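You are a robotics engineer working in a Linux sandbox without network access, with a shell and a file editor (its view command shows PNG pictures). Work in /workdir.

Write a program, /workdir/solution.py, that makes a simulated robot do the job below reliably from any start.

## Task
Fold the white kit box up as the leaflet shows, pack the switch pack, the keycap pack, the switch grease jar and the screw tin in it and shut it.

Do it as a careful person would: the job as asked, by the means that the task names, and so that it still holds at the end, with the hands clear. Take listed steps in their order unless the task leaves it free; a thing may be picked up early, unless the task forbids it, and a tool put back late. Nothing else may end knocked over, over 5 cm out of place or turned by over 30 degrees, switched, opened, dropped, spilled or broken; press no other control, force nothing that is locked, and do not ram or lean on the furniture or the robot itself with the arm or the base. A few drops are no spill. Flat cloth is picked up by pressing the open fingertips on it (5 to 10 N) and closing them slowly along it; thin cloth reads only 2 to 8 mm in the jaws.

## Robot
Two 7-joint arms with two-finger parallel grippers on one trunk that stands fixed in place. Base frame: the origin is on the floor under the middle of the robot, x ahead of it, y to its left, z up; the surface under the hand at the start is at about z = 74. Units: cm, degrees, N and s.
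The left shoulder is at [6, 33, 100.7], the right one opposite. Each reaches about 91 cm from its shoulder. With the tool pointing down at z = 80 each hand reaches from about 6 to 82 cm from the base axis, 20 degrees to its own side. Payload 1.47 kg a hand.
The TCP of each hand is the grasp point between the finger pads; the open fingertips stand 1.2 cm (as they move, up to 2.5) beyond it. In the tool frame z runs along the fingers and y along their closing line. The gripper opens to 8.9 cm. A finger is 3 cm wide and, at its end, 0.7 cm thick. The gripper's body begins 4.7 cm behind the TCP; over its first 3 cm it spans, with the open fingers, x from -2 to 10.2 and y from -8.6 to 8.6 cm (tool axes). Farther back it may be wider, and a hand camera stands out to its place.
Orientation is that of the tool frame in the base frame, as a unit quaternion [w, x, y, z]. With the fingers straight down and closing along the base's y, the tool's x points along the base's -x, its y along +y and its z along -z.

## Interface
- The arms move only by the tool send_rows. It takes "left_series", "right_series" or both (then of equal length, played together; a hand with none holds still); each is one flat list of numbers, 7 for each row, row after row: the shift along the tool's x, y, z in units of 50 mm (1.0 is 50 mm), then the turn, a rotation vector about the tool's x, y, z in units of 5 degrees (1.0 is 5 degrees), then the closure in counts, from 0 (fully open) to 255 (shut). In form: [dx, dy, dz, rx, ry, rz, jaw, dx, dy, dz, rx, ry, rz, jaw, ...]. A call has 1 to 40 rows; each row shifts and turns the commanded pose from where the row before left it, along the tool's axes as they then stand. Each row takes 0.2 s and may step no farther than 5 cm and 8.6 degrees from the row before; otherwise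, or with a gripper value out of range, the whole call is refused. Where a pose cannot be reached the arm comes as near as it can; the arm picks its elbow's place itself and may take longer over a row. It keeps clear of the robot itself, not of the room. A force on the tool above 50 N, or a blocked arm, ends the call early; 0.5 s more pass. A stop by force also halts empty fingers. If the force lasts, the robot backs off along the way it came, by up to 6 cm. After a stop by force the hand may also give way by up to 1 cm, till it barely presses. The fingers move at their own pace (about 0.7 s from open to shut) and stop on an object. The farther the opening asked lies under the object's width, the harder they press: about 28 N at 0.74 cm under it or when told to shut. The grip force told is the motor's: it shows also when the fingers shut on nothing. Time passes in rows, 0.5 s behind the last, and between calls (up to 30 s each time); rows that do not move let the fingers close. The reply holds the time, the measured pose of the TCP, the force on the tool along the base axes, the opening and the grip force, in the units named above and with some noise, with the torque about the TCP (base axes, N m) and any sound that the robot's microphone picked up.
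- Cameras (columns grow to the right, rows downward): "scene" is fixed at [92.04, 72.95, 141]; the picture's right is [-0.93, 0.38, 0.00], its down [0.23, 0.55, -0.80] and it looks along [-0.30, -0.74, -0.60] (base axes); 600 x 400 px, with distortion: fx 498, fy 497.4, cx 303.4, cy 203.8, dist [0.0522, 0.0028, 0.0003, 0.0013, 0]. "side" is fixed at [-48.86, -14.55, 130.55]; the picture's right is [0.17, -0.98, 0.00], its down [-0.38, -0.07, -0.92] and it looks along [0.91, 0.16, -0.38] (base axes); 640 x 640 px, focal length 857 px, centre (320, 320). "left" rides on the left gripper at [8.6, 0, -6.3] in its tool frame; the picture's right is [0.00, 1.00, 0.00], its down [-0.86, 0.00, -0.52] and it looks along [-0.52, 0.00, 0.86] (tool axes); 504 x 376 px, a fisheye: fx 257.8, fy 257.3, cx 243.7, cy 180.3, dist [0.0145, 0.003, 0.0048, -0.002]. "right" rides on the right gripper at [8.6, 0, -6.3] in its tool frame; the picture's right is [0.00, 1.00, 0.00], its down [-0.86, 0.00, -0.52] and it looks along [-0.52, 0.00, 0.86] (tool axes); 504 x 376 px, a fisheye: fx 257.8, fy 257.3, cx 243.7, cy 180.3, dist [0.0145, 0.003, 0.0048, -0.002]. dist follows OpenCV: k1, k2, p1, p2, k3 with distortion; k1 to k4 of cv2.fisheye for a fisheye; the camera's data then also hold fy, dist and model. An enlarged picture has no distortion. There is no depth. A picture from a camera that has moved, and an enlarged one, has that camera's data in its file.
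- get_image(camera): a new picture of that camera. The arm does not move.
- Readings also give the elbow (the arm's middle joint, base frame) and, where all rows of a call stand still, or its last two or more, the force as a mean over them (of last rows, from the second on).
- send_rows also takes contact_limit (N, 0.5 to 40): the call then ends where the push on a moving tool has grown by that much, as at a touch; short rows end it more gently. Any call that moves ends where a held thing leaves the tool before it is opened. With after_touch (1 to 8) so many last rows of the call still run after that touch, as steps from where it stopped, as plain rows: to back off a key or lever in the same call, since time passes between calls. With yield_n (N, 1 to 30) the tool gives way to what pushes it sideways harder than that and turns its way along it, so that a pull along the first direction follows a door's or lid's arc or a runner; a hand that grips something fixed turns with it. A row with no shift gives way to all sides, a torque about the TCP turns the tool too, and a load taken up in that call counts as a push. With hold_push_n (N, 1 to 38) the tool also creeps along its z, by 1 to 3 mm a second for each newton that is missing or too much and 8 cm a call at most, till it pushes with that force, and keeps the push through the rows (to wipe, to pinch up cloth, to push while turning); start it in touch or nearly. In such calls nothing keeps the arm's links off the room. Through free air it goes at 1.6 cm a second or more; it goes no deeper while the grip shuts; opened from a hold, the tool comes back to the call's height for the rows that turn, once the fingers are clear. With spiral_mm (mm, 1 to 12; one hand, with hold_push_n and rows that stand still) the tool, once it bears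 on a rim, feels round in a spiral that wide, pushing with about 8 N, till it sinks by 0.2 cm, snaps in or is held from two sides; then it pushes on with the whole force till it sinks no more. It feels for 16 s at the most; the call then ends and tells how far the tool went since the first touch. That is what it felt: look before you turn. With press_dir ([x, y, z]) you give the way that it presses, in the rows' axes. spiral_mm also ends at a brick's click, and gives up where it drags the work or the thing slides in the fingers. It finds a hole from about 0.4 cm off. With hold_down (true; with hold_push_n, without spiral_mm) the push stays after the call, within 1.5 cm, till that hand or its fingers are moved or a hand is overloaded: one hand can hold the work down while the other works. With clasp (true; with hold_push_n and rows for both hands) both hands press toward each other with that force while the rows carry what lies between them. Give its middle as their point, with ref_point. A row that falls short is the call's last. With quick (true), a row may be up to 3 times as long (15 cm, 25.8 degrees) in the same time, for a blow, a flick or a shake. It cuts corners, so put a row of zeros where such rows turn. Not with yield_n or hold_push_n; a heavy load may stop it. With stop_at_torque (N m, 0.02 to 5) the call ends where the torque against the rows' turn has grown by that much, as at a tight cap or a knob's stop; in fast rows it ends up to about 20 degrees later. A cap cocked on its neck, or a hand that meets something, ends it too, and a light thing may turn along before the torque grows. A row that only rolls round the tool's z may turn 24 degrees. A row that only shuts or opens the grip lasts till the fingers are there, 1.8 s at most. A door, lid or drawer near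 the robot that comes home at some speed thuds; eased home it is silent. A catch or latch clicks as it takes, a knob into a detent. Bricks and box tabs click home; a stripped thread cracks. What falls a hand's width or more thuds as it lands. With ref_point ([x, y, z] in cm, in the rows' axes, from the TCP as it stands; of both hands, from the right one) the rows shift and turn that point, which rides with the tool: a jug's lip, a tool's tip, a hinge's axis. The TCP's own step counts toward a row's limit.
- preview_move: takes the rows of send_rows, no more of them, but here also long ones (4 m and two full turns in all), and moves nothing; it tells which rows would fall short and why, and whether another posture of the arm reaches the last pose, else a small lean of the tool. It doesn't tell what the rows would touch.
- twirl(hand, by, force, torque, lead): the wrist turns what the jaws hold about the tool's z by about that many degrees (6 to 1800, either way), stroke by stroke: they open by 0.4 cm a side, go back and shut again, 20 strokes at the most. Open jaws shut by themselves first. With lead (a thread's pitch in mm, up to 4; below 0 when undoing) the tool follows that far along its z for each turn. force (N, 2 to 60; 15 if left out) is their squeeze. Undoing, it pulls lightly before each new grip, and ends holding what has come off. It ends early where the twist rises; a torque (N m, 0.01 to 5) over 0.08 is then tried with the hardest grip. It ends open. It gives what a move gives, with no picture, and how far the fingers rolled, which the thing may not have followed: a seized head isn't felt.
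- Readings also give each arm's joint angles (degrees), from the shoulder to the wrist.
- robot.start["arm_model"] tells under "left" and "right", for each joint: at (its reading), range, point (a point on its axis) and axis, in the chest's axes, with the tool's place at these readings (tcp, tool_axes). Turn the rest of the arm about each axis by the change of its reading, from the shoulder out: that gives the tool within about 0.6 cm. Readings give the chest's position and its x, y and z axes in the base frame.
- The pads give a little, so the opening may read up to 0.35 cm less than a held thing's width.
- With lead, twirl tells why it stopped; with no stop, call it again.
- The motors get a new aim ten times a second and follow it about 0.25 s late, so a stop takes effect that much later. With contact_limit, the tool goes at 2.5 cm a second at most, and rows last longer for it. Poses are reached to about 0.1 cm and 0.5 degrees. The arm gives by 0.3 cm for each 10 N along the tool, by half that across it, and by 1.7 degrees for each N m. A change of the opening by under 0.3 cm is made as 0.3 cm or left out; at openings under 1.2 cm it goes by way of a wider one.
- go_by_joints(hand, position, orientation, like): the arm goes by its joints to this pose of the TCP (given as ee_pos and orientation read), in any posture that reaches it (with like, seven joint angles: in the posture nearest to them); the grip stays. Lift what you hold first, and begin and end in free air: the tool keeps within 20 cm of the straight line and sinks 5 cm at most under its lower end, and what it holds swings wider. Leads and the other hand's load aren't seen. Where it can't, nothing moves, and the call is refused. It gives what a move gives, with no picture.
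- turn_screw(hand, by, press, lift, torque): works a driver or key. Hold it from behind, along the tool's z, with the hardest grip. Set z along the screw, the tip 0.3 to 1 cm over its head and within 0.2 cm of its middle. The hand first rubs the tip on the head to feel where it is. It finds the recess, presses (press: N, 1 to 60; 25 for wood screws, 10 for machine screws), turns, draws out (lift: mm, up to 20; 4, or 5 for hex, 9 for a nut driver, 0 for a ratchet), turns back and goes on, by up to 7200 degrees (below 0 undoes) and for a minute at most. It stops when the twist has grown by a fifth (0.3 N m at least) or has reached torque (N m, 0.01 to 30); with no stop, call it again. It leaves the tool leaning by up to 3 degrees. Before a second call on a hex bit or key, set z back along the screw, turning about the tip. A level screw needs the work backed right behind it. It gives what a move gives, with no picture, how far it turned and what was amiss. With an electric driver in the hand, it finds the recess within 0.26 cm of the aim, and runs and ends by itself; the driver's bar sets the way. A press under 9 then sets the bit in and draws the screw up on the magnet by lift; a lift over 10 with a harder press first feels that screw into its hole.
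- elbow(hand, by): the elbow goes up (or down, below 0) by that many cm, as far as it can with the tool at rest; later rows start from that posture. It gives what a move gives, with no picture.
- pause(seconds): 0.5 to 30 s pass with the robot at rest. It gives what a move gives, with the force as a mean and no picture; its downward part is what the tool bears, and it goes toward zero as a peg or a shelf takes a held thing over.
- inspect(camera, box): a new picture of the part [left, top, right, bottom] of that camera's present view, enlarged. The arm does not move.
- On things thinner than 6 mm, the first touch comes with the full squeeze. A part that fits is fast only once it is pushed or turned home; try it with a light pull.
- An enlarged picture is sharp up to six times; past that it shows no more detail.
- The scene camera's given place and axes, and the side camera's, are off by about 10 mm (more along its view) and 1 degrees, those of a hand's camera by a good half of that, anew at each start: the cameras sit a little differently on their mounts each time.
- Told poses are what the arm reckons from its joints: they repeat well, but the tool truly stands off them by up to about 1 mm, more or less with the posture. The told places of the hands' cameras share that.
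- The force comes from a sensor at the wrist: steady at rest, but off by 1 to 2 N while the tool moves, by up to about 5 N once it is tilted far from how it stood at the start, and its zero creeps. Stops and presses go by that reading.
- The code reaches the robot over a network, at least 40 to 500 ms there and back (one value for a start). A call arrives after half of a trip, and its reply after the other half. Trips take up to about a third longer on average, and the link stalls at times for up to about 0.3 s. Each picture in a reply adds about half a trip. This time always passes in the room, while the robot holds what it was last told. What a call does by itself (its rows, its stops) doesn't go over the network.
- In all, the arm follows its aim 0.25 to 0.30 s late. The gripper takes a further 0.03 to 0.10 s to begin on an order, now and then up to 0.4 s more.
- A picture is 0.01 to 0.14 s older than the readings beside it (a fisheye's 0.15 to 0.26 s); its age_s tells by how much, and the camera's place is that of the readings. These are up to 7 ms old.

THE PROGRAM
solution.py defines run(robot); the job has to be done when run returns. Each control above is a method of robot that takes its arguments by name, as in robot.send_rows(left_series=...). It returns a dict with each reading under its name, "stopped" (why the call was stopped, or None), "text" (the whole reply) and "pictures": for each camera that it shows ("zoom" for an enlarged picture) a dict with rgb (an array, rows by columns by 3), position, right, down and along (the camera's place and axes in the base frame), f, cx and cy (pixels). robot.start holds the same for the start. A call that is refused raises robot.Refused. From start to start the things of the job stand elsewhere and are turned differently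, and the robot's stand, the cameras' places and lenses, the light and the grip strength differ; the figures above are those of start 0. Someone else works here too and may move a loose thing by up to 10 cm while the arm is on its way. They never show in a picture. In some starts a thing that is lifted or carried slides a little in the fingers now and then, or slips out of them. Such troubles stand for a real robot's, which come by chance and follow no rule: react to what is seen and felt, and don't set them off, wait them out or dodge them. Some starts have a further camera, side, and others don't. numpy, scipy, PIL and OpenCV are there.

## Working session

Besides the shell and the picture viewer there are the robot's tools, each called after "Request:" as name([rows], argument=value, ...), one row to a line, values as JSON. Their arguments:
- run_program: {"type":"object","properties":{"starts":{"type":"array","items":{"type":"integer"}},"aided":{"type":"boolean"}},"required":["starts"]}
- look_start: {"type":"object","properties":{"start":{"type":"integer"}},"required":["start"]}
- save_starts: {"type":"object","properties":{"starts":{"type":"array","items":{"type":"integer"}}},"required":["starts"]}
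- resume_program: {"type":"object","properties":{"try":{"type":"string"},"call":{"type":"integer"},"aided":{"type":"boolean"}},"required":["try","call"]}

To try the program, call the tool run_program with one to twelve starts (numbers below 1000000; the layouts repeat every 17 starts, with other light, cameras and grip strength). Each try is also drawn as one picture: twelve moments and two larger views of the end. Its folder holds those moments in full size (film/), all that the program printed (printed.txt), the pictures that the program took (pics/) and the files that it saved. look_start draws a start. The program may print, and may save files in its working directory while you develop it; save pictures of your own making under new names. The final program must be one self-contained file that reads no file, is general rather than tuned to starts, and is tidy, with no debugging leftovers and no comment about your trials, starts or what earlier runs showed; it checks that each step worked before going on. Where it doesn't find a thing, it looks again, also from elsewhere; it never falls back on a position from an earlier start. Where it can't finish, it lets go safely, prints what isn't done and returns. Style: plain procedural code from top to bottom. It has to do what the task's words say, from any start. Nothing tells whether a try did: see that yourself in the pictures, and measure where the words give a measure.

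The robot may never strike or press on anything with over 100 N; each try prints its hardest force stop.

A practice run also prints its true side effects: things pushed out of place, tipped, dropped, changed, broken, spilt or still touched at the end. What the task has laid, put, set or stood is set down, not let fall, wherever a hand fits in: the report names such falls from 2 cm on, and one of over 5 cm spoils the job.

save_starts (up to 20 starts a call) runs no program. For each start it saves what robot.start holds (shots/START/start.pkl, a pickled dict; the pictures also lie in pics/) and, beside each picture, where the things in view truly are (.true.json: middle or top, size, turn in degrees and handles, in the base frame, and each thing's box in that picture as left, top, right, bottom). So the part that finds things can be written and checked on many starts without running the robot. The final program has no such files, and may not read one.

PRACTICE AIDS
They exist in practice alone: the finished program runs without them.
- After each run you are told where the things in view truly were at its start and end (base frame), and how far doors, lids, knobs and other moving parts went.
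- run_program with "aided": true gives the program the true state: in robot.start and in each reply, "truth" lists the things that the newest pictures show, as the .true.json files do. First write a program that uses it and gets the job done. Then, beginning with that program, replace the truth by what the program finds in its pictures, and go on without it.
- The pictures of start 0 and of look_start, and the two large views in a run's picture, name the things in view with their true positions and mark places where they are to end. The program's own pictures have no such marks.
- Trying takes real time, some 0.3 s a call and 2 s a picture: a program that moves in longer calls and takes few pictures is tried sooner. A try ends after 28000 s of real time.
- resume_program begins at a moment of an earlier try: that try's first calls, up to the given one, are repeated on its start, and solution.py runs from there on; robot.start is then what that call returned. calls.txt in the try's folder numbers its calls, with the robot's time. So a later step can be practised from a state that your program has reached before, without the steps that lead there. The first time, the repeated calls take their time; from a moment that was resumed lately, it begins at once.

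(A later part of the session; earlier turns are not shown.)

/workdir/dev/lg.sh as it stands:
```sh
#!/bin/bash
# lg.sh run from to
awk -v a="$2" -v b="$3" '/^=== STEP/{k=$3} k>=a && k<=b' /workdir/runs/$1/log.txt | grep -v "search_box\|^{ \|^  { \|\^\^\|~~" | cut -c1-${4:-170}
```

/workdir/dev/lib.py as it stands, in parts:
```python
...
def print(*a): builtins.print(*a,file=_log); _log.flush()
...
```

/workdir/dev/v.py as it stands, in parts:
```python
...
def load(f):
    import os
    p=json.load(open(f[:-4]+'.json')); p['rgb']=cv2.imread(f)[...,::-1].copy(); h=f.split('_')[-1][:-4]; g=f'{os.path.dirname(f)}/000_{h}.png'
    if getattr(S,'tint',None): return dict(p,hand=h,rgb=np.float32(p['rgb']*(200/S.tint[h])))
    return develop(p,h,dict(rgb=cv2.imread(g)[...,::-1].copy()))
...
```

```bash
cd /workdir; for r in $(ls runs | grep "^05[4-8]"); do echo $r; dev/lg.sh $r 3 3 200 | grep -A24 "fold_ear left right front ear 0" | sed 's/rbe=[0-9]* //;s/lbe=[0-9]* //' | sed -n 2,13p; done; diff <(sed -n '/^def roll_front_wall/,/^def lock/p' /tmp/src_057/4_fold.py) <(sed -n '/^def roll_front_wall/,/^def lock/p' src/4_fold.py)
```

```text
054_start4
054_start7
055_start1
055_start13
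055_start4
055_start6
056_start6
057_start1
  . 154 l 14 tip [ -2.02 -17.49  -0.64] F [0.43 0.56 1.  ] w 0.0 rfe=71 rs=72 lfe=69 ls=67 lbe=72
  . 155 l 9 tip [ -1.95 -16.51  -0.69] F [0.5  0.35 0.5 ] w 0.0 rfe=71 rs=72 lfe=69 ls=67 lbe=72
  . 156 l 2 tip [ -2.01 -16.5   -0.56] F [ 1.09 -4.11  0.7 ] w 0.0 rfe=71 rs=72 lfe=69 ls=67 lbe=72
  . 157 l 6 tip [ -2.   -16.05   2.07] F [ 1.17 -3.2   0.3 ] w 0.0 rfe=71 rs=72 fw=10 wt=6 iw=5 lfe=69 ls=67 lbe=72
  . 158 l 7 tip [ -2.12 -13.06   6.92] F [ 0.34 -1.35 -0.9 ] w 0.0 rfe=71 rs=72 fw=40 wt=10 iw=8 bw=1 lfe=69 ls=67 lbe=72
  >> 159 ['left hand out of reach, approached as far as the arm can: row 22 (row 22: joint 1 at its end (1 is at the shoulder); short by 0.4 cm and 0.0 degrees)']
  . 159 l 26 tip [-2.54 -4.03  7.23] F [ 1.27 -0.16  5.6 ] w 0.0 rfe=71 rs=68 fw=87 wt=44 iw=13 bw=1 lfe=103 ls=67 lbe=72
  >> 160 ['left hand out of reach, approached as far as the arm can: row 3 (row 3: joint 1 at its end (1 is at the shoulder); short by 0.6 cm and 1.0 degrees)']
  . 160 l 13 tip [-2.54 -3.61  6.25] F [-1.11  2.13 12.7 ] w 1.01 rfe=71 rs=74 fw=97 wt=50 iw=14 bw=1 lfe=122 ls=74 lbe=72
  . 161 l 6 tip [-1.9  -5.33  3.42] F [0.15 0.71 7.2 ] w 4.68 rfe=102 rs=75 fw=88 wt=52 iw=12 bw=1 lfe=102 ls=75 lbe=72
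  . 162 l 3 tip [-1.9  -4.92  2.71] F [0.59 2.26 8.4 ] w 4.31 rfe=103 rs=78 fw=87 wt=58 iw=14 bw=1 lfe=103 ls=78 lbe=72
  . 163 l 5 tip [-1.88 -4.93  2.37] F [-0.41  1.56 18.6 ] w 4.23 rfe=102 rs=79 fw=86 wt=61 iw=16 bw=1 lfe=102 ls=79 lbe=72
057_start13
057_start4
057_start6
058_start1
27d26
<     move("left", poses[:2]); move("left", poses[2:8]); move("left", poses[8:]); poses = []  # DEV
```

```bash
cd /workdir; grep -l "roll_front_wall" runs/*/log.txt | tr '\n' ' '; for r in 044_start1 044_start13 044_start6 044_start8 052_start1; do echo; echo $r; grep -A18 "{ roll_front_wall" runs/$r/log.txt | head -20 | sed 's/rbe=[0-9]* //;s/lbe=[0-9]* //' | cut -c1-150; done
```

```text
runs/052_start1/log.txt runs/052_start4/log.txt runs/052_start7/log.txt runs/055_start1/log.txt runs/055_start13/log.txt runs/055_start4/log.txt runs/057_start1/log.txt runs/060_start1/log.txt runs/060_start13/log.txt runs/060_start4/log.txt runs/060_start6/log.txt 
044_start1

044_start13

044_start6

044_start8

052_start1
{ roll_front_wall  call 162 t 299.9
  . 163 l 18 tip [ -2.   -17.49  -1.16] F [0.36 0.2  0.6 ] w 0.0 rfe=72 rs=61 lfe=68 ls=55 lbe=85
  . 164 l 1 tip [ -2.02 -17.34  -1.2 ] F [0.64 0.2  0.3 ] w 0.0 rfe=72 rs=61 lfe=68 ls=55 lbe=85
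  . 165 l 38 tip [-1.89 -2.82  6.09] F [ 0.26  2.04 10.6 ] w 0.0 rfe=129 rs=70 fw=100 wt=49 iw=12 lfe=130 ls=68 lbe=85
  . 166 l 11 tip [-1.89 -5.5   5.97] F [0.75 1.82 7.8 ] w 4.68 rfe=130 rs=70 fw=100 wt=50 iw=11 lfe=130 ls=69 lbe=85
  . 167 l 4 tip [-1.92 -4.61  4.52] F [0.33 1.97 7.9 ] w 4.65 rfe=129 rs=70 fw=100 wt=50 iw=10 lfe=130 ls=69 lbe=85
  . 168 l 3 tip [-1.9  -4.46  3.58] F [0.02 0.99 6.4 ] w 4.2 rfe=118 rs=69 fw=98 wt=44 iw=7 lfe=119 ls=68 lbe=85
  . 169 l 5 tip [-1.92 -4.42  3.25] F [ 0.59 -1.92 17.3 ] w 3.28 rfe=130 rs=69 fw=100 wt=47 iw=8 lfe=128 ls=68 lbe=85
  . 170 l 4 tip [-1.93 -4.61  3.09] F [-0.23  2.13 19.1 ] w 3.05 rfe=131 rs=68 fw=101 wt=50 iw=8 lfe=131 ls=68 lbe=85
  >> 171 ['stopped in row 3 (left hand): the held thing left the tool; the commanded pose is now the measured one']
  . 171 l 4 tip [-1.92 -4.63  3.36] F [ 0.03 -1.77  3.6 ] w 3.05 rfe=126 rs=69 fw=100 wt=47 iw=8 lfe=126 ls=68 lbe=85
  >> 172 ['stopped in row 2 (left hand): the held thing left the tool; the commanded pose is now the measured one']
  . 172 l 2 tip [-1.91 -4.72  3.29] F [ 0.38 -1.99  3.4 ] w 3.05 rfe=124 rs=71 fw=98 wt=50 iw=8 lfe=124 ls=71 lbe=85
  >> 173 ['stopped in row 1 (left hand): the held thing left the tool; the commanded pose is now the measured one']
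  . 173 l 1 tip [-1.92 -4.77  3.26] F [ 0.22 -2.69  3.2 ] w 3.08 rfe=122 rs=72 fw=98 wt=51 iw=8 lfe=123 ls=72 lbe=85
  . 174 l 1 tip [-1.92 -4.76  3.14] F [ 0.47  2.11 26.2 ] w 3.08 rfe=123 rs=72 fw=98 wt=53 iw=8 lfe=123 ls=72 lbe=85
} roll_front_wall  ->  call 174 t 327.6 rfe=123 rs=72 fw=98 wt=53 iw=8 lfe=123 ls=72 lbe=85
{ lock_front_wall  call 174 t 327.6
  . 175 l 2 tip [-1.93 -4.77  3.14] F [-0.09 -3.96  6.  ] w 3.08 rfe=126 rs=73 fw=98 wt=53 iw=8 lfe=125 ls=72 lbe=85
--
```

```bash
cd /workdir; for r in 052_start4 052_start7 055_start1 055_start13 055_start4; do echo; echo $r; grep -A18 "{ roll_front_wall" runs/$r/log.txt | head -14 | sed 's/rbe=[0-9]* //;s/lbe=[0-9]* *//' | cut -c1-130; grep "lock_front_wall  ->" runs/$r/log.txt | cut -c1-60; done; ls dev; ls runs | head -70 | tr '\n' ' '
```

```text
052_start4
{ roll_front_wall  call 167 t 385.9
  >> 168 ["left hand out of reach, approached as far as the arm can: row 13 (row 13: the arm would meet the robot's body; short by
  . 168 l 18 tip [ -1.95 -17.28  10.01] F [-0.56 -0.29 -0.1 ] w 0.0 rs=62 rfe=71 ls=61 lfe=73
' if name.isidentifier() else name,globals())
    ~~~~^^^^^^^^^^^^^^^^^^^^^^^^^^^^^^^^^^^^^^^^^^^^^^^^^^^^^^
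  File "<string>", line 1, in <module>
  File "solution.py", line 772, in fold_front_wall
    roll_front_wall()
    ~~~~~~~~~~~~~~~^^
  File "solution.py", line 959, in g
    try: r=f(*a,**k)
           ~^^^^^^^^
  File "solution.py", line 723, in roll_front_wall
    travel("left", finger(root - 11.2 * V - 0.3 * UP, 40, 0.65, 0.8))

052_start7
{ roll_front_wall  call 165 t 363.3
  >> 166 ["left hand out of reach, approached as far as the arm can: row 13 (row 13: the arm would meet the robot's body; short by
  . 166 l 18 tip [ -2.21 -17.28  10.31] F [-0.42  0.05 -0.5 ] w 0.0 rs=62 rfe=71 ls=64 lfe=71
' if name.isidentifier() else name,globals())
    ~~~~^^^^^^^^^^^^^^^^^^^^^^^^^^^^^^^^^^^^^^^^^^^^^^^^^^^^^^
  File "<string>", line 1, in <module>
  File "solution.py", line 772, in fold_front_wall
    roll_front_wall()
    ~~~~~~~~~~~~~~~^^
  File "solution.py", line 959, in g
    try: r=f(*a,**k)
           ~^^^^^^^^
  File "solution.py", line 723, in roll_front_wall
    travel("left", finger(root - 11.2 * V - 0.3 * UP, 40, 0.65, 0.8))

055_start1
{ roll_front_wall  call 157 t 276.5
  . 158 l 14 tip [ -2.07 -17.37  -1.  ] F [0.28 0.14 0.7 ] w 0.0 rfe=71 rs=72 lfe=69 ls=68 
  . 159 l 1 tip [ -2.02 -17.39  -0.92] F [0.35 0.21 0.8 ] w 0.0 rfe=71 rs=72 lfe=69 ls=68 
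  . 160 l 6 tip [ -1.98 -17.1   -0.96] F [0.57 0.56 0.6 ] w 0.0 rfe=71 rs=72 iw=-1 lfe=69 ls=68 
  . 161 l 38 tip [-1.86 -3.32  5.2 ] F [0.36 0.49 0.7 ] w 0.0 rfe=71 rs=72 iw=-1 lfe=69 ls=68 
  . 162 l 11 tip [-1.88 -5.92  5.28] F [0.43 0.56 0.4 ] w 4.56 rfe=71 rs=72 lfe=69 ls=68 
  . 163 l 4 tip [-1.91 -5.14  3.87] F [0.36 0.63 0.7 ] w 4.28 rfe=71 rs=72 lfe=69 ls=68 
  . 164 l 3 tip [-1.92 -4.81  2.99] F [0.21 0.49 0.7 ] w 3.95 rfe=71 rs=72 lfe=69 ls=68 
  . 165 l 5 tip [-1.88 -4.98  1.97] F [0.5  0.49 0.5 ] w 2.69 rfe=71 rs=72 lfe=69 ls=68 
  . 166 l 4 tip [-1.87 -5.45  1.56] F [0.43 0.56 0.6 ] w 1.57 rfe=71 rs=72 lfe=69 ls=68 
  . 167 l 4 tip [-1.92 -5.85  1.43] F [0.36 0.63 0.7 ] w 0.0 rfe=71 rs=72 lfe=69 ls=68 
} roll_front_wall  ->  call 167 t 301.3 rfe=71 rs=72 lfe=69 ls=68 
{ lock_front_wall  call 167 t 301.3
  . 168 l 2 tip [-1.91 -6.23  1.46] F [0.29 0.71 0.6 ] w 0.0 rfe=71 rs=72 lfe=69 ls=68 
} lock_front_wall  -> False call 170 t 304.3 rfe=71 rs=72 rb
} lock_front_wall  -> False call 173 t 307.3 rfe=71 rs=72 rb
} lock_front_wall  -> False call 207 t 363.0 rfe=71 rs=72 rb
} lock_front_wall  -> False call 210 t 366.0 rfe=71 rs=72 rb

055_start13
{ roll_front_wall  call 150 t 296.3
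  . 151 l 14 tip [ -1.97 -17.36  -1.  ] F [ 0.31 -0.51 -0.3 ] w 0.0 rs=73 rfe=73 ls=72 lfe=72 
  . 152 l 1 tip [ -1.96 -17.41  -0.99] F [ 0.26 -0.43 -0.2 ] w 0.0 rs=73 rfe=73 ls=72 lfe=72 
  . 153 l 6 tip [ -1.93 -17.23  -1.  ] F [ 0.1  -0.17 -0.2 ] w 0.0 rs=73 rfe=73 ls=72 lfe=72 
  . 154 l 38 tip [-2.3  -3.35  5.17] F [ 0.41 -0.1  -0.2 ] w 0.0 rs=73 rfe=73 ls=72 lfe=72 
  . 155 l 11 tip [-2.31 -5.89  5.26] F [ 0.1  -0.17  0.  ] w 4.64 rs=73 rfe=73 ls=72 lfe=72 
  . 156 l 4 tip [-2.29 -5.13  3.86] F [ 0.19 -0.12 -0.5 ] w 4.32 rs=73 rfe=73 ls=72 lfe=72 
  . 157 l 3 tip [-2.26 -4.85  2.97] F [ 0.19 -0.12 -0.2 ] w 3.72 rs=73 rfe=73 ls=72 lfe=72 
  . 158 l 5 tip [-2.13 -5.02  1.93] F [ 0.22  0.02 -0.2 ] w 2.75 rs=73 rfe=73 ls=72 lfe=72 
  . 159 l 4 tip [-2.16 -5.55  1.55] F [ 0.16 -0.26 -0.1 ] w 1.63 rs=73 rfe=73 ls=72 lfe=72 
  . 160 l 4 tip [-2.08 -5.86  1.45] F [ 0.46 -0.19 -0.4 ] w 0.0 rs=73 rfe=73 ls=72 lfe=72 
} roll_front_wall  ->  call 160 t 321.4 rs=73 rfe=73 ls=72 lfe=72 
{ lock_front_wall  call 160 t 321.4
  . 161 l 2 tip [-2.12 -6.35  1.48] F [ 0.29 -0.29 -0.1 ] w 0.0 rs=73 rfe=73 ls=72 lfe=72 
} lock_front_wall  -> False call 163 t 324.5 rs=73 rfe=73 rb
} lock_front_wall  -> False call 166 t 327.6 rs=73 rfe=73 rb
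} lock_front_wall  -> False call 200 t 384.5 rs=73 iw=1 rfe=
} lock_front_wall  -> False call 203 t 387.6 rs=73 iw=1 rfe=

055_start4
{ roll_front_wall  call 166 t 388.7
  . 167 l 14 tip [ -1.9  -17.49  -1.  ] F [-0.17 -0.48 -0.2 ] w 0.0 rs=69 rfe=74 ls=73 lfe=72
  . 168 l 1 tip [ -2.06 -17.45  -0.97] F [ 0.07 -0.86 -0.4 ] w 0.0 rs=69 rfe=74 ls=73 lfe=72
  . 169 l 6 tip [ -2.03 -17.24  -0.97] F [-0.07 -0.89 -0.3 ] w 0.0 rs=69 rfe=74 ls=73 wt=-1 lfe=72 iw=-1
  . 170 l 38 tip [-2.   -3.33  5.26] F [ 0.45 -0.62 -0.7 ] w 0.0 rs=69 rfe=74 ls=73 lfe=72 iw=-1
  . 171 l 11 tip [-2.07 -5.94  5.33] F [ 0.38 -0.34 -0.6 ] w 4.64 rs=69 rfe=74 ls=73 lfe=72
  . 172 l 4 tip [-2.01 -5.23  3.88] F [ 0.24 -0.38 -0.6 ] w 4.31 rs=69 rfe=74 ls=73 lfe=72
  . 173 l 3 tip [-1.97 -4.81  3.05] F [ 0.33 -0.43 -0.5 ] w 3.72 rs=69 rfe=74 ls=73 lfe=72
  . 174 l 5 tip [-2.06 -5.    1.99] F [ 0.22 -0.6  -0.4 ] w 2.73 rs=69 rfe=74 ls=73 lfe=72
  . 175 l 4 tip [-2.08 -5.5   1.6 ] F [ 0.19 -0.46 -0.5 ] w 1.61 rs=69 rfe=74 ls=73 lfe=72
  . 176 l 4 tip [-2.03 -5.84  1.45] F [ 0.24 -0.38 -0.6 ] w 0.0 rs=69 rfe=74 ls=73 lfe=72
} roll_front_wall  ->  call 176 t 415.4 rs=69 rfe=74 ls=73 lfe=72
{ lock_front_wall  call 176 t 415.4
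  . 177 l 2 tip [-2.08 -6.31  1.49] F [ 0.21 -0.24 -0.6 ] w 0.0 rs=69 rfe=74 ls=73 lfe=72
} lock_front_wall  -> False call 179 t 419.0 rbe=68 rs=69 lb
} lock_front_wall  -> False call 182 t 422.4 rbe=68 rs=69 lb
} lock_front_wall  -> False call 217 t 486.0 rbe=68 rs=69 lb
} lock_front_wall  -> False call 220 t 489.6 rbe=68 rs=69 lb
build.sh
cams.json
ed.py
fitc.py
geom.py
k.py
lay.py
lg.sh
lib.py
m.png
mk.sh
mont.py
o2.py
o3.py
o4.py
ortho.py
resume.sh
scenes0.png
scenes1.png
summ.py
tab.py
tables.json
trace.py
v.py
002_start0 003_start0 004_start0 005_start0 006_start0 007_start0 008_start0 009_start0 010_start0 011_start0 012_start0 013_start0 014_start0 015_start7 016_start7 017_start7 018_start7 019_start7 020_start7 021_start7 022_start7 023_start7 024_start7 025_start7 026_start7 027_start7 028_start7 029_start7 030_start7 031_start7 032_start7 033_start7 034_start7 035_start7 036_start7 037_start7 038_start7 039_start7 040_start7 041_start7 042_start7 043_start7 044_start1 044_start11 044_start13 044_start14 044_start15 044_start2 044_start6 044_start8 045_start7 046_start7 047_start7 048_start7 049_start15 049_start8 051_start7 052_start1 052_start13 052_start4 052_start7 053_start1 054_start4 054_start7 055_start1 055_start13 055_start4 055_start6 056_start6 057_start1 
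```

```bash
cd /workdir; grep -l "click, click\|heard: click" runs/*/printed.txt runs/*/log.txt 2>/dev/null | tr '\n' ' '; ls runs/060_start1/film; grep -n "" runs/048_start7/printed.txt | head -5; cat shots/0/pics/*scene*.true.json 2>/dev/null | python3 -c "
import json,sys
d=json.load(sys.stdin)
for t in (d if isinstance(d,list) else d.get('things',d)):
    if 'box' in t['name'] or 'leaf' in t['name']: print({k:v for k,v in t.items() if k not in ('box',)})
" | cut -c1-420
```

```text
runs/030_start7/log.txt runs/032_start7/log.txt runs/057_start1/log.txt runs/060_start4/log.txt runs/060_start6/log.txt 00_0s.png
01_24s.png
02_57s.png
03_81s.png
04_114s.png
05_155s.png
06_211s.png
07_264s.png
08_326s.png
09_404s.png
10_525s.png
11_624s.png
{'name': 'white kit box', 'centre': [52.8, -9.9, 74.1], 'size': [20.3, 12.3, 0.3], 'yaw': -123.0, 'tilt': 0, 'foot_top_z': [74.0, 74.3]}
{'name': 'white kit box inside', 'top': [53.0, -10.0, 74.3], 'size': [17.6, 8.6], 'yaw': -123.0}
{'name': 'white kit box right side', 'centre': [46.0, -20.5, 74.1], 'moves': 'turns', 'axis': [-0.84, 0.54, 0.0], 'pivot': [47.4, -18.5, 74.1], 'now': 0.0, 'shut_open': [90.0, 0.0]}
{'name': 'white kit box right front ear', 'centre': [38.7, -15.8, 74.1], 'handles': [[37.0, -14.2, 74.1]], 'moves': 'turns', 'axis': [0.54, 0.84, 0.0], 'pivot': [41.1, -17.4, 74.1], 'now': -0.0, 'shut_open': [90.0, 0.0]}
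{'name': 'white kit box right back ear', 'centre': [53.2, -25.1, 74.1], 'handles': [[55.2, -25.9, 74.1]], 'moves': 'turns', 'axis': [-0.54, -0.84, 0.0], 'pivot': [50.9, -23.7, 74.1], 'now': 0.0, 'shut_open': [90.0, 0.0]}
{'name': 'white kit box front wall', 'centre': [45.6, -5.3, 74.1], 'moves': 'turns', 'axis': [0.54, 0.84, 0.0], 'pivot': [47.6, -6.6, 74.1], 'now': -0.0, 'shut_open': [90.0, 0.0]}
{'name': 'white kit box wall top', 'centre': [43.3, -3.8, 74.1], 'moves': 'turns', 'axis': [0.54, 0.84, 0.0], 'pivot': [43.6, -4.0, 74.1], 'now': -0.0, 'shut_open': [90.0, 0.0]}
{'name': 'white kit box inner wall', 'centre': [41.0, -2.4, 74.1], 'handles': [[39.7, -1.6, 74.1]], 'moves': 'turns', 'axis': [0.54, 0.84, 0.0], 'pivot': [43.0, -3.7, 74.1], 'now': -0.0, 'shut_open': [90.0, 0.0]}
{'name': 'white kit box back wall', 'centre': [60.0, -14.6, 74.1], 'moves': 'turns', 'axis': [-0.54, -0.84, 0.0], 'pivot': [58.0, -13.3, 74.1], 'now': -0.0, 'shut_open': [90.0, 0.0]}
{'name': 'white kit box left front ear', 'centre': [52.2, 5.3, 74.1], 'handles': [[49.8, 5.7, 74.1]], 'moves': 'turns', 'axis': [0.54, 0.84, 0.0], 'pivot': [54.7, 3.8, 74.1], 'now': -0.0, 'shut_open': [90.0, 0.0]}
{'name': 'white kit box right lid wing', 'centre': [60.9, -28.7, 74.1], 'handles': [[61.1, -30.5, 74.1]], 'moves': 'turns', 'axis': [-0.84, 0.54, 0.0], 'pivot': [61.6, -27.1, 74.1], 'now': 0.0, 'shut_open': [90.0, 0.0]}
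{'name': 'white kit box lid', 'centre': [66.8, -18.9, 74.1], 'moves': 'turns', 'axis': [-0.54, -0.84, 0.0], 'pivot': [62.1, -15.9, 74.1], 'now': -0.0, 'shut_open': [90.0, 0.0]}
```

View /workdir/runs/060_start1/film.png

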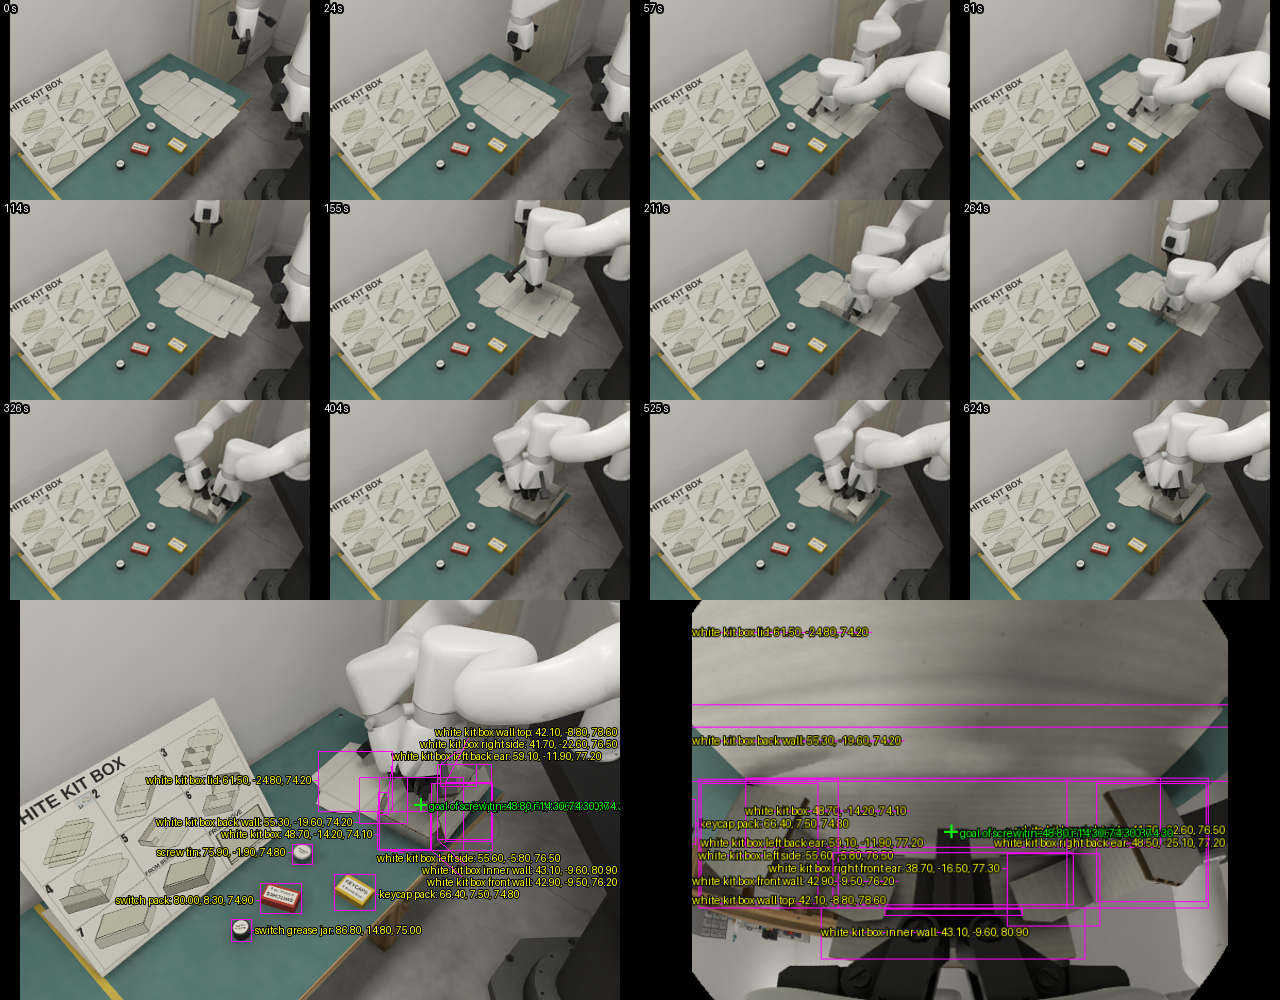

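```bash
cd /workdir; for r in 029 030 031 032; do echo; echo $r; cut -c1-170 runs/${r}_start7/log.txt | tail -32; done | cut -c1-150 | head -120
```

```text
029

030
   8 tip [-1.97 -5.78  2.2 ] F [0.33 1.91 8.8 ] w 0.92 26.8 [('wall top', 66.6), ('inner wall', 113.3), ('front wall', 90.1)]
   16 tip [-1.97 -5.78  2.2 ] F [ 1.77  0.09 17.1 ] w 0.92 27.1 [('wall top', 66.7), ('inner wall', 113.2), ('front wall', 90.1)]
   24 tip [-1.97 -5.78  2.2 ] F [ 1.67  2.14 21.4 ] w 0.92 27.3 [('wall top', 67.0), ('inner wall', 112.9), ('front wall', 90.1)]
   32 tip [-1.97 -5.79  2.18] F [ 1.73  3.06 28.1 ] w 0.92 28.1 [('wall top', 68.2), ('inner wall', 111.8), ('front wall', 90.0)]
   40 tip [-1.98 -5.8   2.17] F [ 1.78  5.11 32.5 ] w 0.96 27.5 [('wall top', 71.4), ('inner wall', 108.8), ('front wall', 89.9)]
   48 tip [-1.99 -5.8   2.05] F [ 2.62  5.41 36.2 ] w 0.96 28.2 [('wall top', 80.2), ('inner wall', 100.2), ('front wall', 89.6)]
   >> ['heard: click, click']
   56 tip [-1.97 -5.8   2.  ] F [ 1.27  5.74 42.5 ] w 0.96 27.6 [('wall top', 81.2), ('inner wall', 99.3), ('front wall', 89.5)]
   open tip [-1.99 -5.79  1.99] F [0.07 0.07 0.2 ] w 2.96 0.0 [('wall top', 81.0), ('inner wall', 98.1), ('front wall', 89.5)]
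   >> ['stopped in row 6 (right hand): the force on the tool passed its limit at 50 N (the readings are from after the stop); the commande']
   off tip [-1.79 -7.18  4.75] F [-0.15  0.99  0.6 ] w 2.96 0.1 [('wall top', 80.2), ('front wall', 89.5), ('inner wall', 98.8)]

031
   start tip [-1.98 -5.79  1.98] F [0.07 0.07 0.2 ] R [0.98 3.1  0.98] [-0.2  -1.35 29.5 ] [108.9, 40.5, -62.0, 120.6, 49.5, 48.9, 61.1] [3.59, 11.71,
snap 1 a wt=81 iw=98 fw=90 bw=0 lfe=90 rbe=72 lbe=74 rfe=90 rs=89 ls=89
   0 tip [-1.98 -6.9   1.28] F [-1.52  8.61  3.2 ] R [0.97 3.1  0.99] [ 0.02 -1.41 29.7 ] [110.2, 39.8, -61.8, 123.2, 50.1, 47.0, 60.4] [3.2, 12.01, 1
   1 tip [-1.86 -6.98  2.04] F [  0.53  14.29 -10.1 ] R [1.01 3.02 1.06] [ 0.37 -1.62 29.6 ] [110.9, 39.2, -62.9, 122.7, 48.2, 48.5, 61.9] [3.11, 12.2
   >> ['stopped in row 1 (right hand): the force on the tool passed its limit at 50 N (the readings are from after the stop); the commande']
   2 tip [-1.73 -7.19  3.16] F [0.06 0.5  0.1 ] R [1.06 2.99 1.06] [0.14 0.14 1.6 ] [112.4, 37.8, -64.7, 122.9, 46.3, 49.5, 63.1] [2.91, 13.01, 122.52
time_s: 278.7
left_ee_pos: [36.21, -4.16, 79.59]
left_orientation: [-0.003, 0.927, 0.375, 0.002]
left_ft_force: [0.3, -0.4, 0.1]
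left_torque: [0.02, 0.02, 0.01]
left_grip_width: 2.96
left_gripper_force: 0.1
left_joint angles: [112.4, 37.8, -64.7, 122.9, 46.3, 49.5, 63.1]
left_elbow: [2.91, 13.01, 122.52]
right_ee_pos: [42.14, -14.26, 77.17]
right_orientation: [-0.107, 0.893, -0.37, -0.232]
right_ft_force: [0.0, -0.2, 1.6]
right_torque: [-0.03, 0.03, 0.05]
right_grip_width: 0.0
right_gripper_force: 21.8
right_joint angles: [17.8, 18.9, -2.1, 129.5, 34.9, 51.9, 34.0]
right_elbow: [19.82, -28.8, 126.7]
left joints allow a turn about the tool's z of: [270.0, -120.0]
chest position: [0.0, -0.01, 100.69]
chest axes: [[1.0, 0.0, 0.0], [0.0, 1.0, 0.0001], [0.0, -0.0001, 1.0]]
stops so far: 1, the hardest at 50 N
stopped in row 1 (right hand): the force on the tool passed its limit at 50 N (the readings are from after the stop); the commanded pose is now the me
snap 2 b wt=80 fw=90 iw=100 bw=0 lfe=90 rbe=72 lbe=73 rfe=90 rs=89 ls=89

032
   level tip [-1.96 -5.29  1.95] F [-0.5   0.49 -0.4 ] w 2.04 23.7 R [-0.61 -1.78 31.7 ] [88.7, 93.5, 66.9]
   8 tip [-1.97 -5.3   2.13] F [ 0.04 -3.54  3.1 ] w 2.0 23.0 R [-0.69 -1.56 31.4 ] [88.9, 91.8, 68.9]
   -8 tip [-1.93 -5.35  2.22] F [ 0.9  -3.95  5.9 ] w 1.88 19.9 R [-0.62 -1.63 31.3 ] [89.5, 85.9, 76.6]
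   8 tip [-1.99 -5.39  2.31] F [-0.79 -4.82  7.5 ] w 1.8 28.3 R [-0.69 -1.56 31.3 ] [89.4, 83.4, 80.7]
   -8 tip [-1.95 -5.52  2.33] F [ 0.51 -6.64  8.7 ] w 1.44 24.3 R [-1.06  0.2  28.6 ] [90.3, 71.8, 98.9]
   8 tip [-1.98 -5.63  2.28] F [-0.74 -3.47  6.3 ] w 1.24 19.5 R [-1.06  0.2  28.7 ] [89.8, 70.0, 104.5]
   -8 tip [-1.92 -5.78  2.14] F [ 1.24 -3.45  3.5 ] w 0.92 27.6 R [-0.85  0.13 28.9 ] [90.0, 71.4, 108.8]
   level tip [-1.96 -5.79  2.15] F [-1.22  1.47  3.3 ] w 0.92 28.1 R [-0.92  0.06 28.7 ] [89.9, 71.6, 108.5]
   10 tip [-1.95 -5.79  2.15] F [-1.31  2.81 10.1 ] w 0.92 27.8 R [-0.92  0.2  28.7 ] [89.9, 71.6, 108.5]
   20 tip [-1.96 -5.79  2.15] F [ 0.31  3.75 19.  ] w 0.92 28.1 R [-1.2  0.2 28.7] [89.9, 71.6, 108.5]
   30 tip [-1.95 -5.78  2.14] F [ 0.1   3.11 28.  ] w 0.96 28.0 R [-1.06  0.2  28.5 ] [89.8, 72.5, 107.7]
   36 tip [-1.95 -5.79  2.12] F [-0.1   2.62 31.6 ] w 0.96 27.9 R [-1.35  0.48 28.2 ] [89.8, 74.1, 106.2]
   >> ['heard: click, click']
   42 tip [-1.95 -5.76  2.05] F [-0.35  5.37 34.9 ] w 0.96 27.7 R [-1.21  0.34 28.4 ] [89.6, 80.3, 100.2]
   level tip [-1.95 -5.77  2.05] F [-0.79  1.05  1.9 ] w 0.96 27.7 R [-0.85 -0.01 28.9 ] [89.6, 80.6, 99.8]
   open tip [-1.93 -5.83  1.94] F [ 0.14  0.   -0.1 ] w 3.04 0.1 R [-0.78  0.06 28.9 ] [89.5, 80.4, 98.6]
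   off tip [-1.93 -5.87 10.97] F [-0.21  0.21  0.  ] w 3.04 0.0 R [-0.71  0.13 28.9 ] [89.5, 80.4, 98.6]
```

```bash
cd /workdir; for r in 020 021 022 023 024 025 026 027 028 029; do echo; echo $r; grep -v "^left\|^right\|^chest\|^time" runs/${r}_start7/printed.txt | cut -c1-160 | tail -14; done | head -150
```

```text
020

021

022

023

024

025

026

027

028

029
```

```bash
cd /workdir; for r in 020 021 022 023 024 025 026 027 028 029; do echo; echo $r; ls runs/${r}_start7 | tr '\n' ' '; for f in runs/${r}_start7/*.txt; do case $f in *calls.txt) ;; *) grep -v "^left\|^right\|^chest\|^time" $f | cut -c1-150 | tail -7;; esac; done; done | head -110
```

```text
020
calls.txt film film.png log.txt pics printed.txt s01.png s02.png s03.png solution.py ear90 right tip [6.12 7.03 0.82] F [-0.29  1.13  1.2 ] w 0.0 rbe=95 ls=13 rs=91 lbe=-1
ear135 right tip [5.97 4.19 0.86] F [-1.21  1.06  2.5 ] w 0.0 rbe=142 rs=92 ls=13 rfe=73 lbe=-1
off right tip [7.81 8.68 8.7 ] F [-0.21  0.21  0.  ] w 0.0 ls=13 rbe=74 lbe=-1 rs=72 rfe=73
box [44.4, -10.3, 74.1] -135.2 rs=72 rbe=74 ls=13 rfe=73 lbe=-1
snap 2 ears rs=72 ls=13 rbe=74 rfe=73 lbe=-1 lfe=-0 bw=0 rlw=0 fw=0 llw=0
snap 3 ears rs=72 ls=13 rbe=74 rfe=73 lbe=-1 lfe=-0 bw=0 rlw=0 fw=0 llw=0
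MARK ears 210.7 {'c': [44.4, -10.3], 'yaw': -135.2, 'jaw': {'left': 255, 'right': 255}}

021
calls.txt film film.png log.txt pics printed.txt solution.py    settle left 1.01
   press pad [-15.58   0.17   1.92] F [-0.8   1.33  7.1 ] rs=72 rbe=-1 rfe=-1
   in pad [-13.96  -0.04   1.54] F [ 0.28  0.43 -0.1 ] rs=72 rbe=-1 rfe=-1
   52 pad [-11.37  -0.15   5.19] F [ 0.21 -0.07  0.  ] rs=72 rbe=-1 rfe=-1
FAILED
 right tip [ 4.51 -0.01  0.78] F [-2.05  0.18 23.  ] w 0.0 rs=72 rbe=-1 rfe=-1
MARK sides 79.5 {'c': [44.2, -10.4], 'yaw': -135.8, 'jaw': {'left': 255, 'right': 255}}

022
calls.txt film film.png log.txt pics printed.txt s01.png s02.png solution.py ear135 right tip [5.97 4.2  0.92] F [-1.36  1.33  2.7 ] w 0.0 rbe=140 ls=73 rs=91 lbe=74 lfe=72 rfe=72
off right tip [7.75 8.72 8.8 ] F [-0.29  0.28 -0.5 ] w 0.0 ls=73 lbe=74 lfe=72 rbe=72 rs=73 rfe=72
box [40.0, -10.5, 74.1] -135.8 rs=73 ls=73 rbe=72 lbe=74 rfe=72 lfe=72
snap 1 ears rs=73 ls=73 rbe=72 lbe=74 rfe=72 lfe=72 bw=0 fw=-0 rlw=0 llw=0
snap 2 ears rs=73 ls=73 rbe=72 lbe=74 rfe=72 lfe=72 bw=0 fw=-0 rlw=0 llw=0
q [54.4, 20.6, -24.8, 96.1, 19.5, 68.8, 67.8] [8.6, -52.6, 15.2, 162.8, 18.5, 60.8, 146.5]
MARK ears 210.2 {'c': [40.0, -10.5], 'yaw': -135.8, 'jaw': {'left': 255, 'right': 255}}

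023
calls.txt film film.png log.txt pics printed.txt s01.png s02.png s03.png solution.py    120 tip [-1.92 -4.24  8.61] F [-1.28  0.27  8.4 ] w 0.0 Fh [-0.68 -2.13 31.5 ] iw=12 wt=14 rbe=72 fw=95 lfe=102 lbe=74 rs=68 rfe=102
   150 tip [-1.84 -2.97  7.08] F [-0.05 -1.49  5.7 ] w 0.0 Fh [-0.82 -1.99 31.6 ] iw=13 wt=32 fw=100 rbe=72 lfe=119 lbe=74 rs=66 rfe=119 ls=66
   180 tip [-1.86 -2.04  5.87] F [ 0.62 -4.8  18.2 ] w 0.0 Fh [-1.11 -1.71 30.9 ] iw=13 wt=50 fw=104 rbe=72 lfe=141 lbe=74 rs=70 ls=70 rfe=141
snap 2 180 iw=13 wt=50 bw=0 fw=104 rbe=72 lfe=142 lbe=74 rs=70 ls=70 rfe=142
q [-84.6, -32.6, 129.7, 111.9, 33.1, 50.7, 71.7] [17.5, 19.2, -2.0, 129.3, 35.6, 51.9, 33.3]
snap 3 180 iw=13 wt=51 bw=0 fw=104 rbe=72 lfe=142 lbe=74 rs=70 ls=70 rfe=142
MARK over 239.6 {'c': [40.0, -10.5], 'yaw': -135.7, 'jaw': {'left': 255, 'right': 255}}

024
calls.txt film film.png log.txt pics printed.txt s01.png s02.png s03.png s04.png s05.png s06.png solution.py    >> ['stopped in row 4 (left hand): the held thing left the tool; the commanded pose is now the measured one']
   >> ['stopped in row 3 (left hand): the held thing left the tool; the commanded pose is now the measured one']
   off tip [-2.02 -5.87 10.45] F [0.21 0.07 0.2 ] w 2.96 iw=29 rbe=72 wt=2 lbe=74 rs=66 fw=54 lfe=73 ls=66
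q [-5.3, 20.8, 59.2, 119.6, -22.6, 51.6, 111.0] [17.5, 19.1, -2.1, 129.4, 35.5, 51.8, 33.5]
snap 5 end bw=0 iw=29 rbe=72 wt=2 lbe=74 rs=66 fw=54 lfe=72 l=-0 ls=66
snap 6 end bw=0 iw=29 rbe=72 wt=2 lbe=74 rs=66 fw=54 lfe=72 l=-0 ls=66
MARK over 255.7 {'c': [40.0, -10.5], 'yaw': -135.7, 'jaw': {'left': 169, 'right': 255}}

025
calls.txt film film.png log.txt pics printed.txt s01.png s02.png s03.png s04.png s05.png s06.png solution.py    270 tip [-1.98 -5.3   1.95] F [0.42 5.73 8.6 ] w 2.04 wt=94 iw=66 fw=89 lfe=90 rbe=72 lbe=74 rfe=90 ls=90 rs=90
snap 5 270 wt=94 iw=66 fw=89 bw=0 lfe=90 rbe=72 lbe=74 rfe=90 ls=90 rs=90
   open tip [-1.95 -5.24  2.11] F [-0.52  1.76  2.4 ] w 3.04 wt=92 iw=58 fw=88 lfe=90 rbe=72 lbe=74 rfe=90 ls=89 rs=90
   off tip [-1.95 -5.8  10.41] F [ 0.07  0.35 -0.4 ] w 3.0 iw=34 rbe=72 wt=55 lbe=74 rs=73 fw=50 lfe=73 ls=73
q [117.3, 34.0, -74.4, 117.9, 39.2, 58.6, 67.0] [17.5, 19.2, -2.0, 129.3, 35.6, 51.9, 33.4]
snap 6 end bw=0 iw=34 rbe=72 wt=55 lbe=74 rs=73 fw=50 lfe=73 ls=73 l=-0
MARK over 254.3 {'c': [40.0, -10.5], 'yaw': -135.7, 'jaw': {'left': 169, 'right': 255}}

026
calls.txt film film.png log.txt pics printed.txt s01.png s02.png solution.py    -8 tip [-1.95 -5.66  2.61] F [ 1.27 -5.71  4.  ] w 1.36 22.1 wt=69 iw=106 fw=91 bw=2 lfe=91 rbe=72 lbe=74 rfe=91 rs=88 ls=88
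   0 tip [-1.99 -5.78  2.27] F [-0.26 -1.56 -4.7 ] w 0.92 26.9 wt=67 iw=113 fw=90 bw=1 lfe=90 rbe=72 lbe=74 rfe=90 rs=88 ls=88
snap 1 rock wt=67 iw=113 fw=90 bw=1 lfe=90 rbe=72 lbe=74 rfe=90 rs=88 ls=88
   down tip [-1.98 -5.79  2.22] F [ 0.17 -2.69  2.9 ] w 0.92 27.6 wt=67 iw=113 fw=90 bw=1 lfe=90 rbe=72 lbe=74 rfe=90 rs=88 ls=88
   open tip [-1.99 -5.75  2.31] F [-0.59  1.97  1.4 ] w 3.04 0.7 wt=69 iw=89 fw=88 bw=1 lfe=89 rbe=72 lbe=74 rfe=89 rs=88 ls=88
   off tip [-1.94 -5.91 10.91] F [ 0.14 -0.28 -0.1 ] w 3.0 0.1 bw=1 rbe=72 iw=59 lbe=74 wt=50 rs=82 fw=52 lfe=81 ls=82 rfe=81
snap 2 rock bw=1 rbe=72 iw=59 lbe=74 wt=50 rs=82 fw=52 lfe=81 ls=82 rfe=81

027
calls.txt film film.png log.txt pics printed.txt s01.png s02.png solution.py    1.2 tip [-1.95 -5.55  2.08] F [ 0.38 -8.34 18.3 ] w 1.44 24.3 wt=73 iw=98 fw=90 bw=1 lfe=90 rbe=72 lbe=74 ls=88 rs=88
   0.9 tip [-1.95 -5.53  2.08] F [  1.12 -11.02  25.4 ] w 1.44 24.5 wt=72 iw=99 fw=90 lfe=91 rbe=72 lbe=74 ls=88 rs=88
   0.6 tip [-1.95 -5.52  2.08] F [  0.86 -12.15  31.4 ] w 1.4 24.4 wt=71 iw=100 fw=90 lfe=91 rbe=72 lbe=74 ls=88 rs=88
snap 1 rock wt=71 iw=100 fw=90 bw=0 lfe=91 rbe=72 lbe=74 ls=88 rs=88 l=-0
   open tip [-1.98 -5.45  2.2 ] F [0.39 2.69 0.  ] w 3.0 0.9 wt=67 iw=86 fw=88 lfe=89 rbe=72 lbe=74 ls=88 rs=88
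   off tip [-1.9  -5.55  9.71] F [-0.21 -0.07  0.3 ] w 2.96 0.0 iw=55 rbe=72 wt=51 lbe=74 fw=51 rs=80 lfe=79 ls=80
snap 2 rock bw=0 iw=55 rbe=72 wt=51 lbe=74 fw=51 rs=80 lfe=79 ls=80 l=-0

028
calls.txt film film.png log.txt pics printed.txt s01.png s02.png s03.png s04.png solution.py snap 2 l wt=67 iw=113 fw=90 bw=1 lfe=90 rbe=72 lbe=74 rfe=90 rs=88 ls=88
[('white kit box inner wall', {'centre': [36.1, -6.6, 76.9], 'handles': [[36.1, -6.6, 75.3]], 'moves': 'turns', 'axis': [0.72, 0.7, 0.0], 'pivot': [36
   232 tip [-1.99 -5.71  2.28] F [0.34 0.78 2.2 ] w 1.12 9.3 [('wall top', 69.9), ('inner wall', 106.3), ('front wall', 89.6)]
   224 tip [-1.99 -5.68  2.22] F [-0.61  3.95  0.8 ] w 1.24 3.2 [('wall top', 71.0), ('inner wall', 102.7), ('front wall', 89.3)]
   216 tip [-1.99 -5.68  2.22] F [-0.9   3.81  0.7 ] w 1.24 4.0 [('wall top', 71.0), ('inner wall', 102.7), ('front wall', 89.3)]
   208 tip [-1.92 -5.68  2.23] F [ 0.46  2.9  -1.1 ] w 1.68 1.5 [('wall top', 70.9), ('inner wall', 98.5), ('front wall', 89.0)]
   200 tip [-1.93 -5.68  2.27] F [0.89 2.77 0.1 ] w 2.04 1.2 [('wall top', 70.9), ('inner wall', 95.1), ('front wall', 88.6)]

029
calls.txt film film.png log.txt pics printed.txt s01.png s02.png s03.png s04.png s05.png s06.png solution.py 
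```

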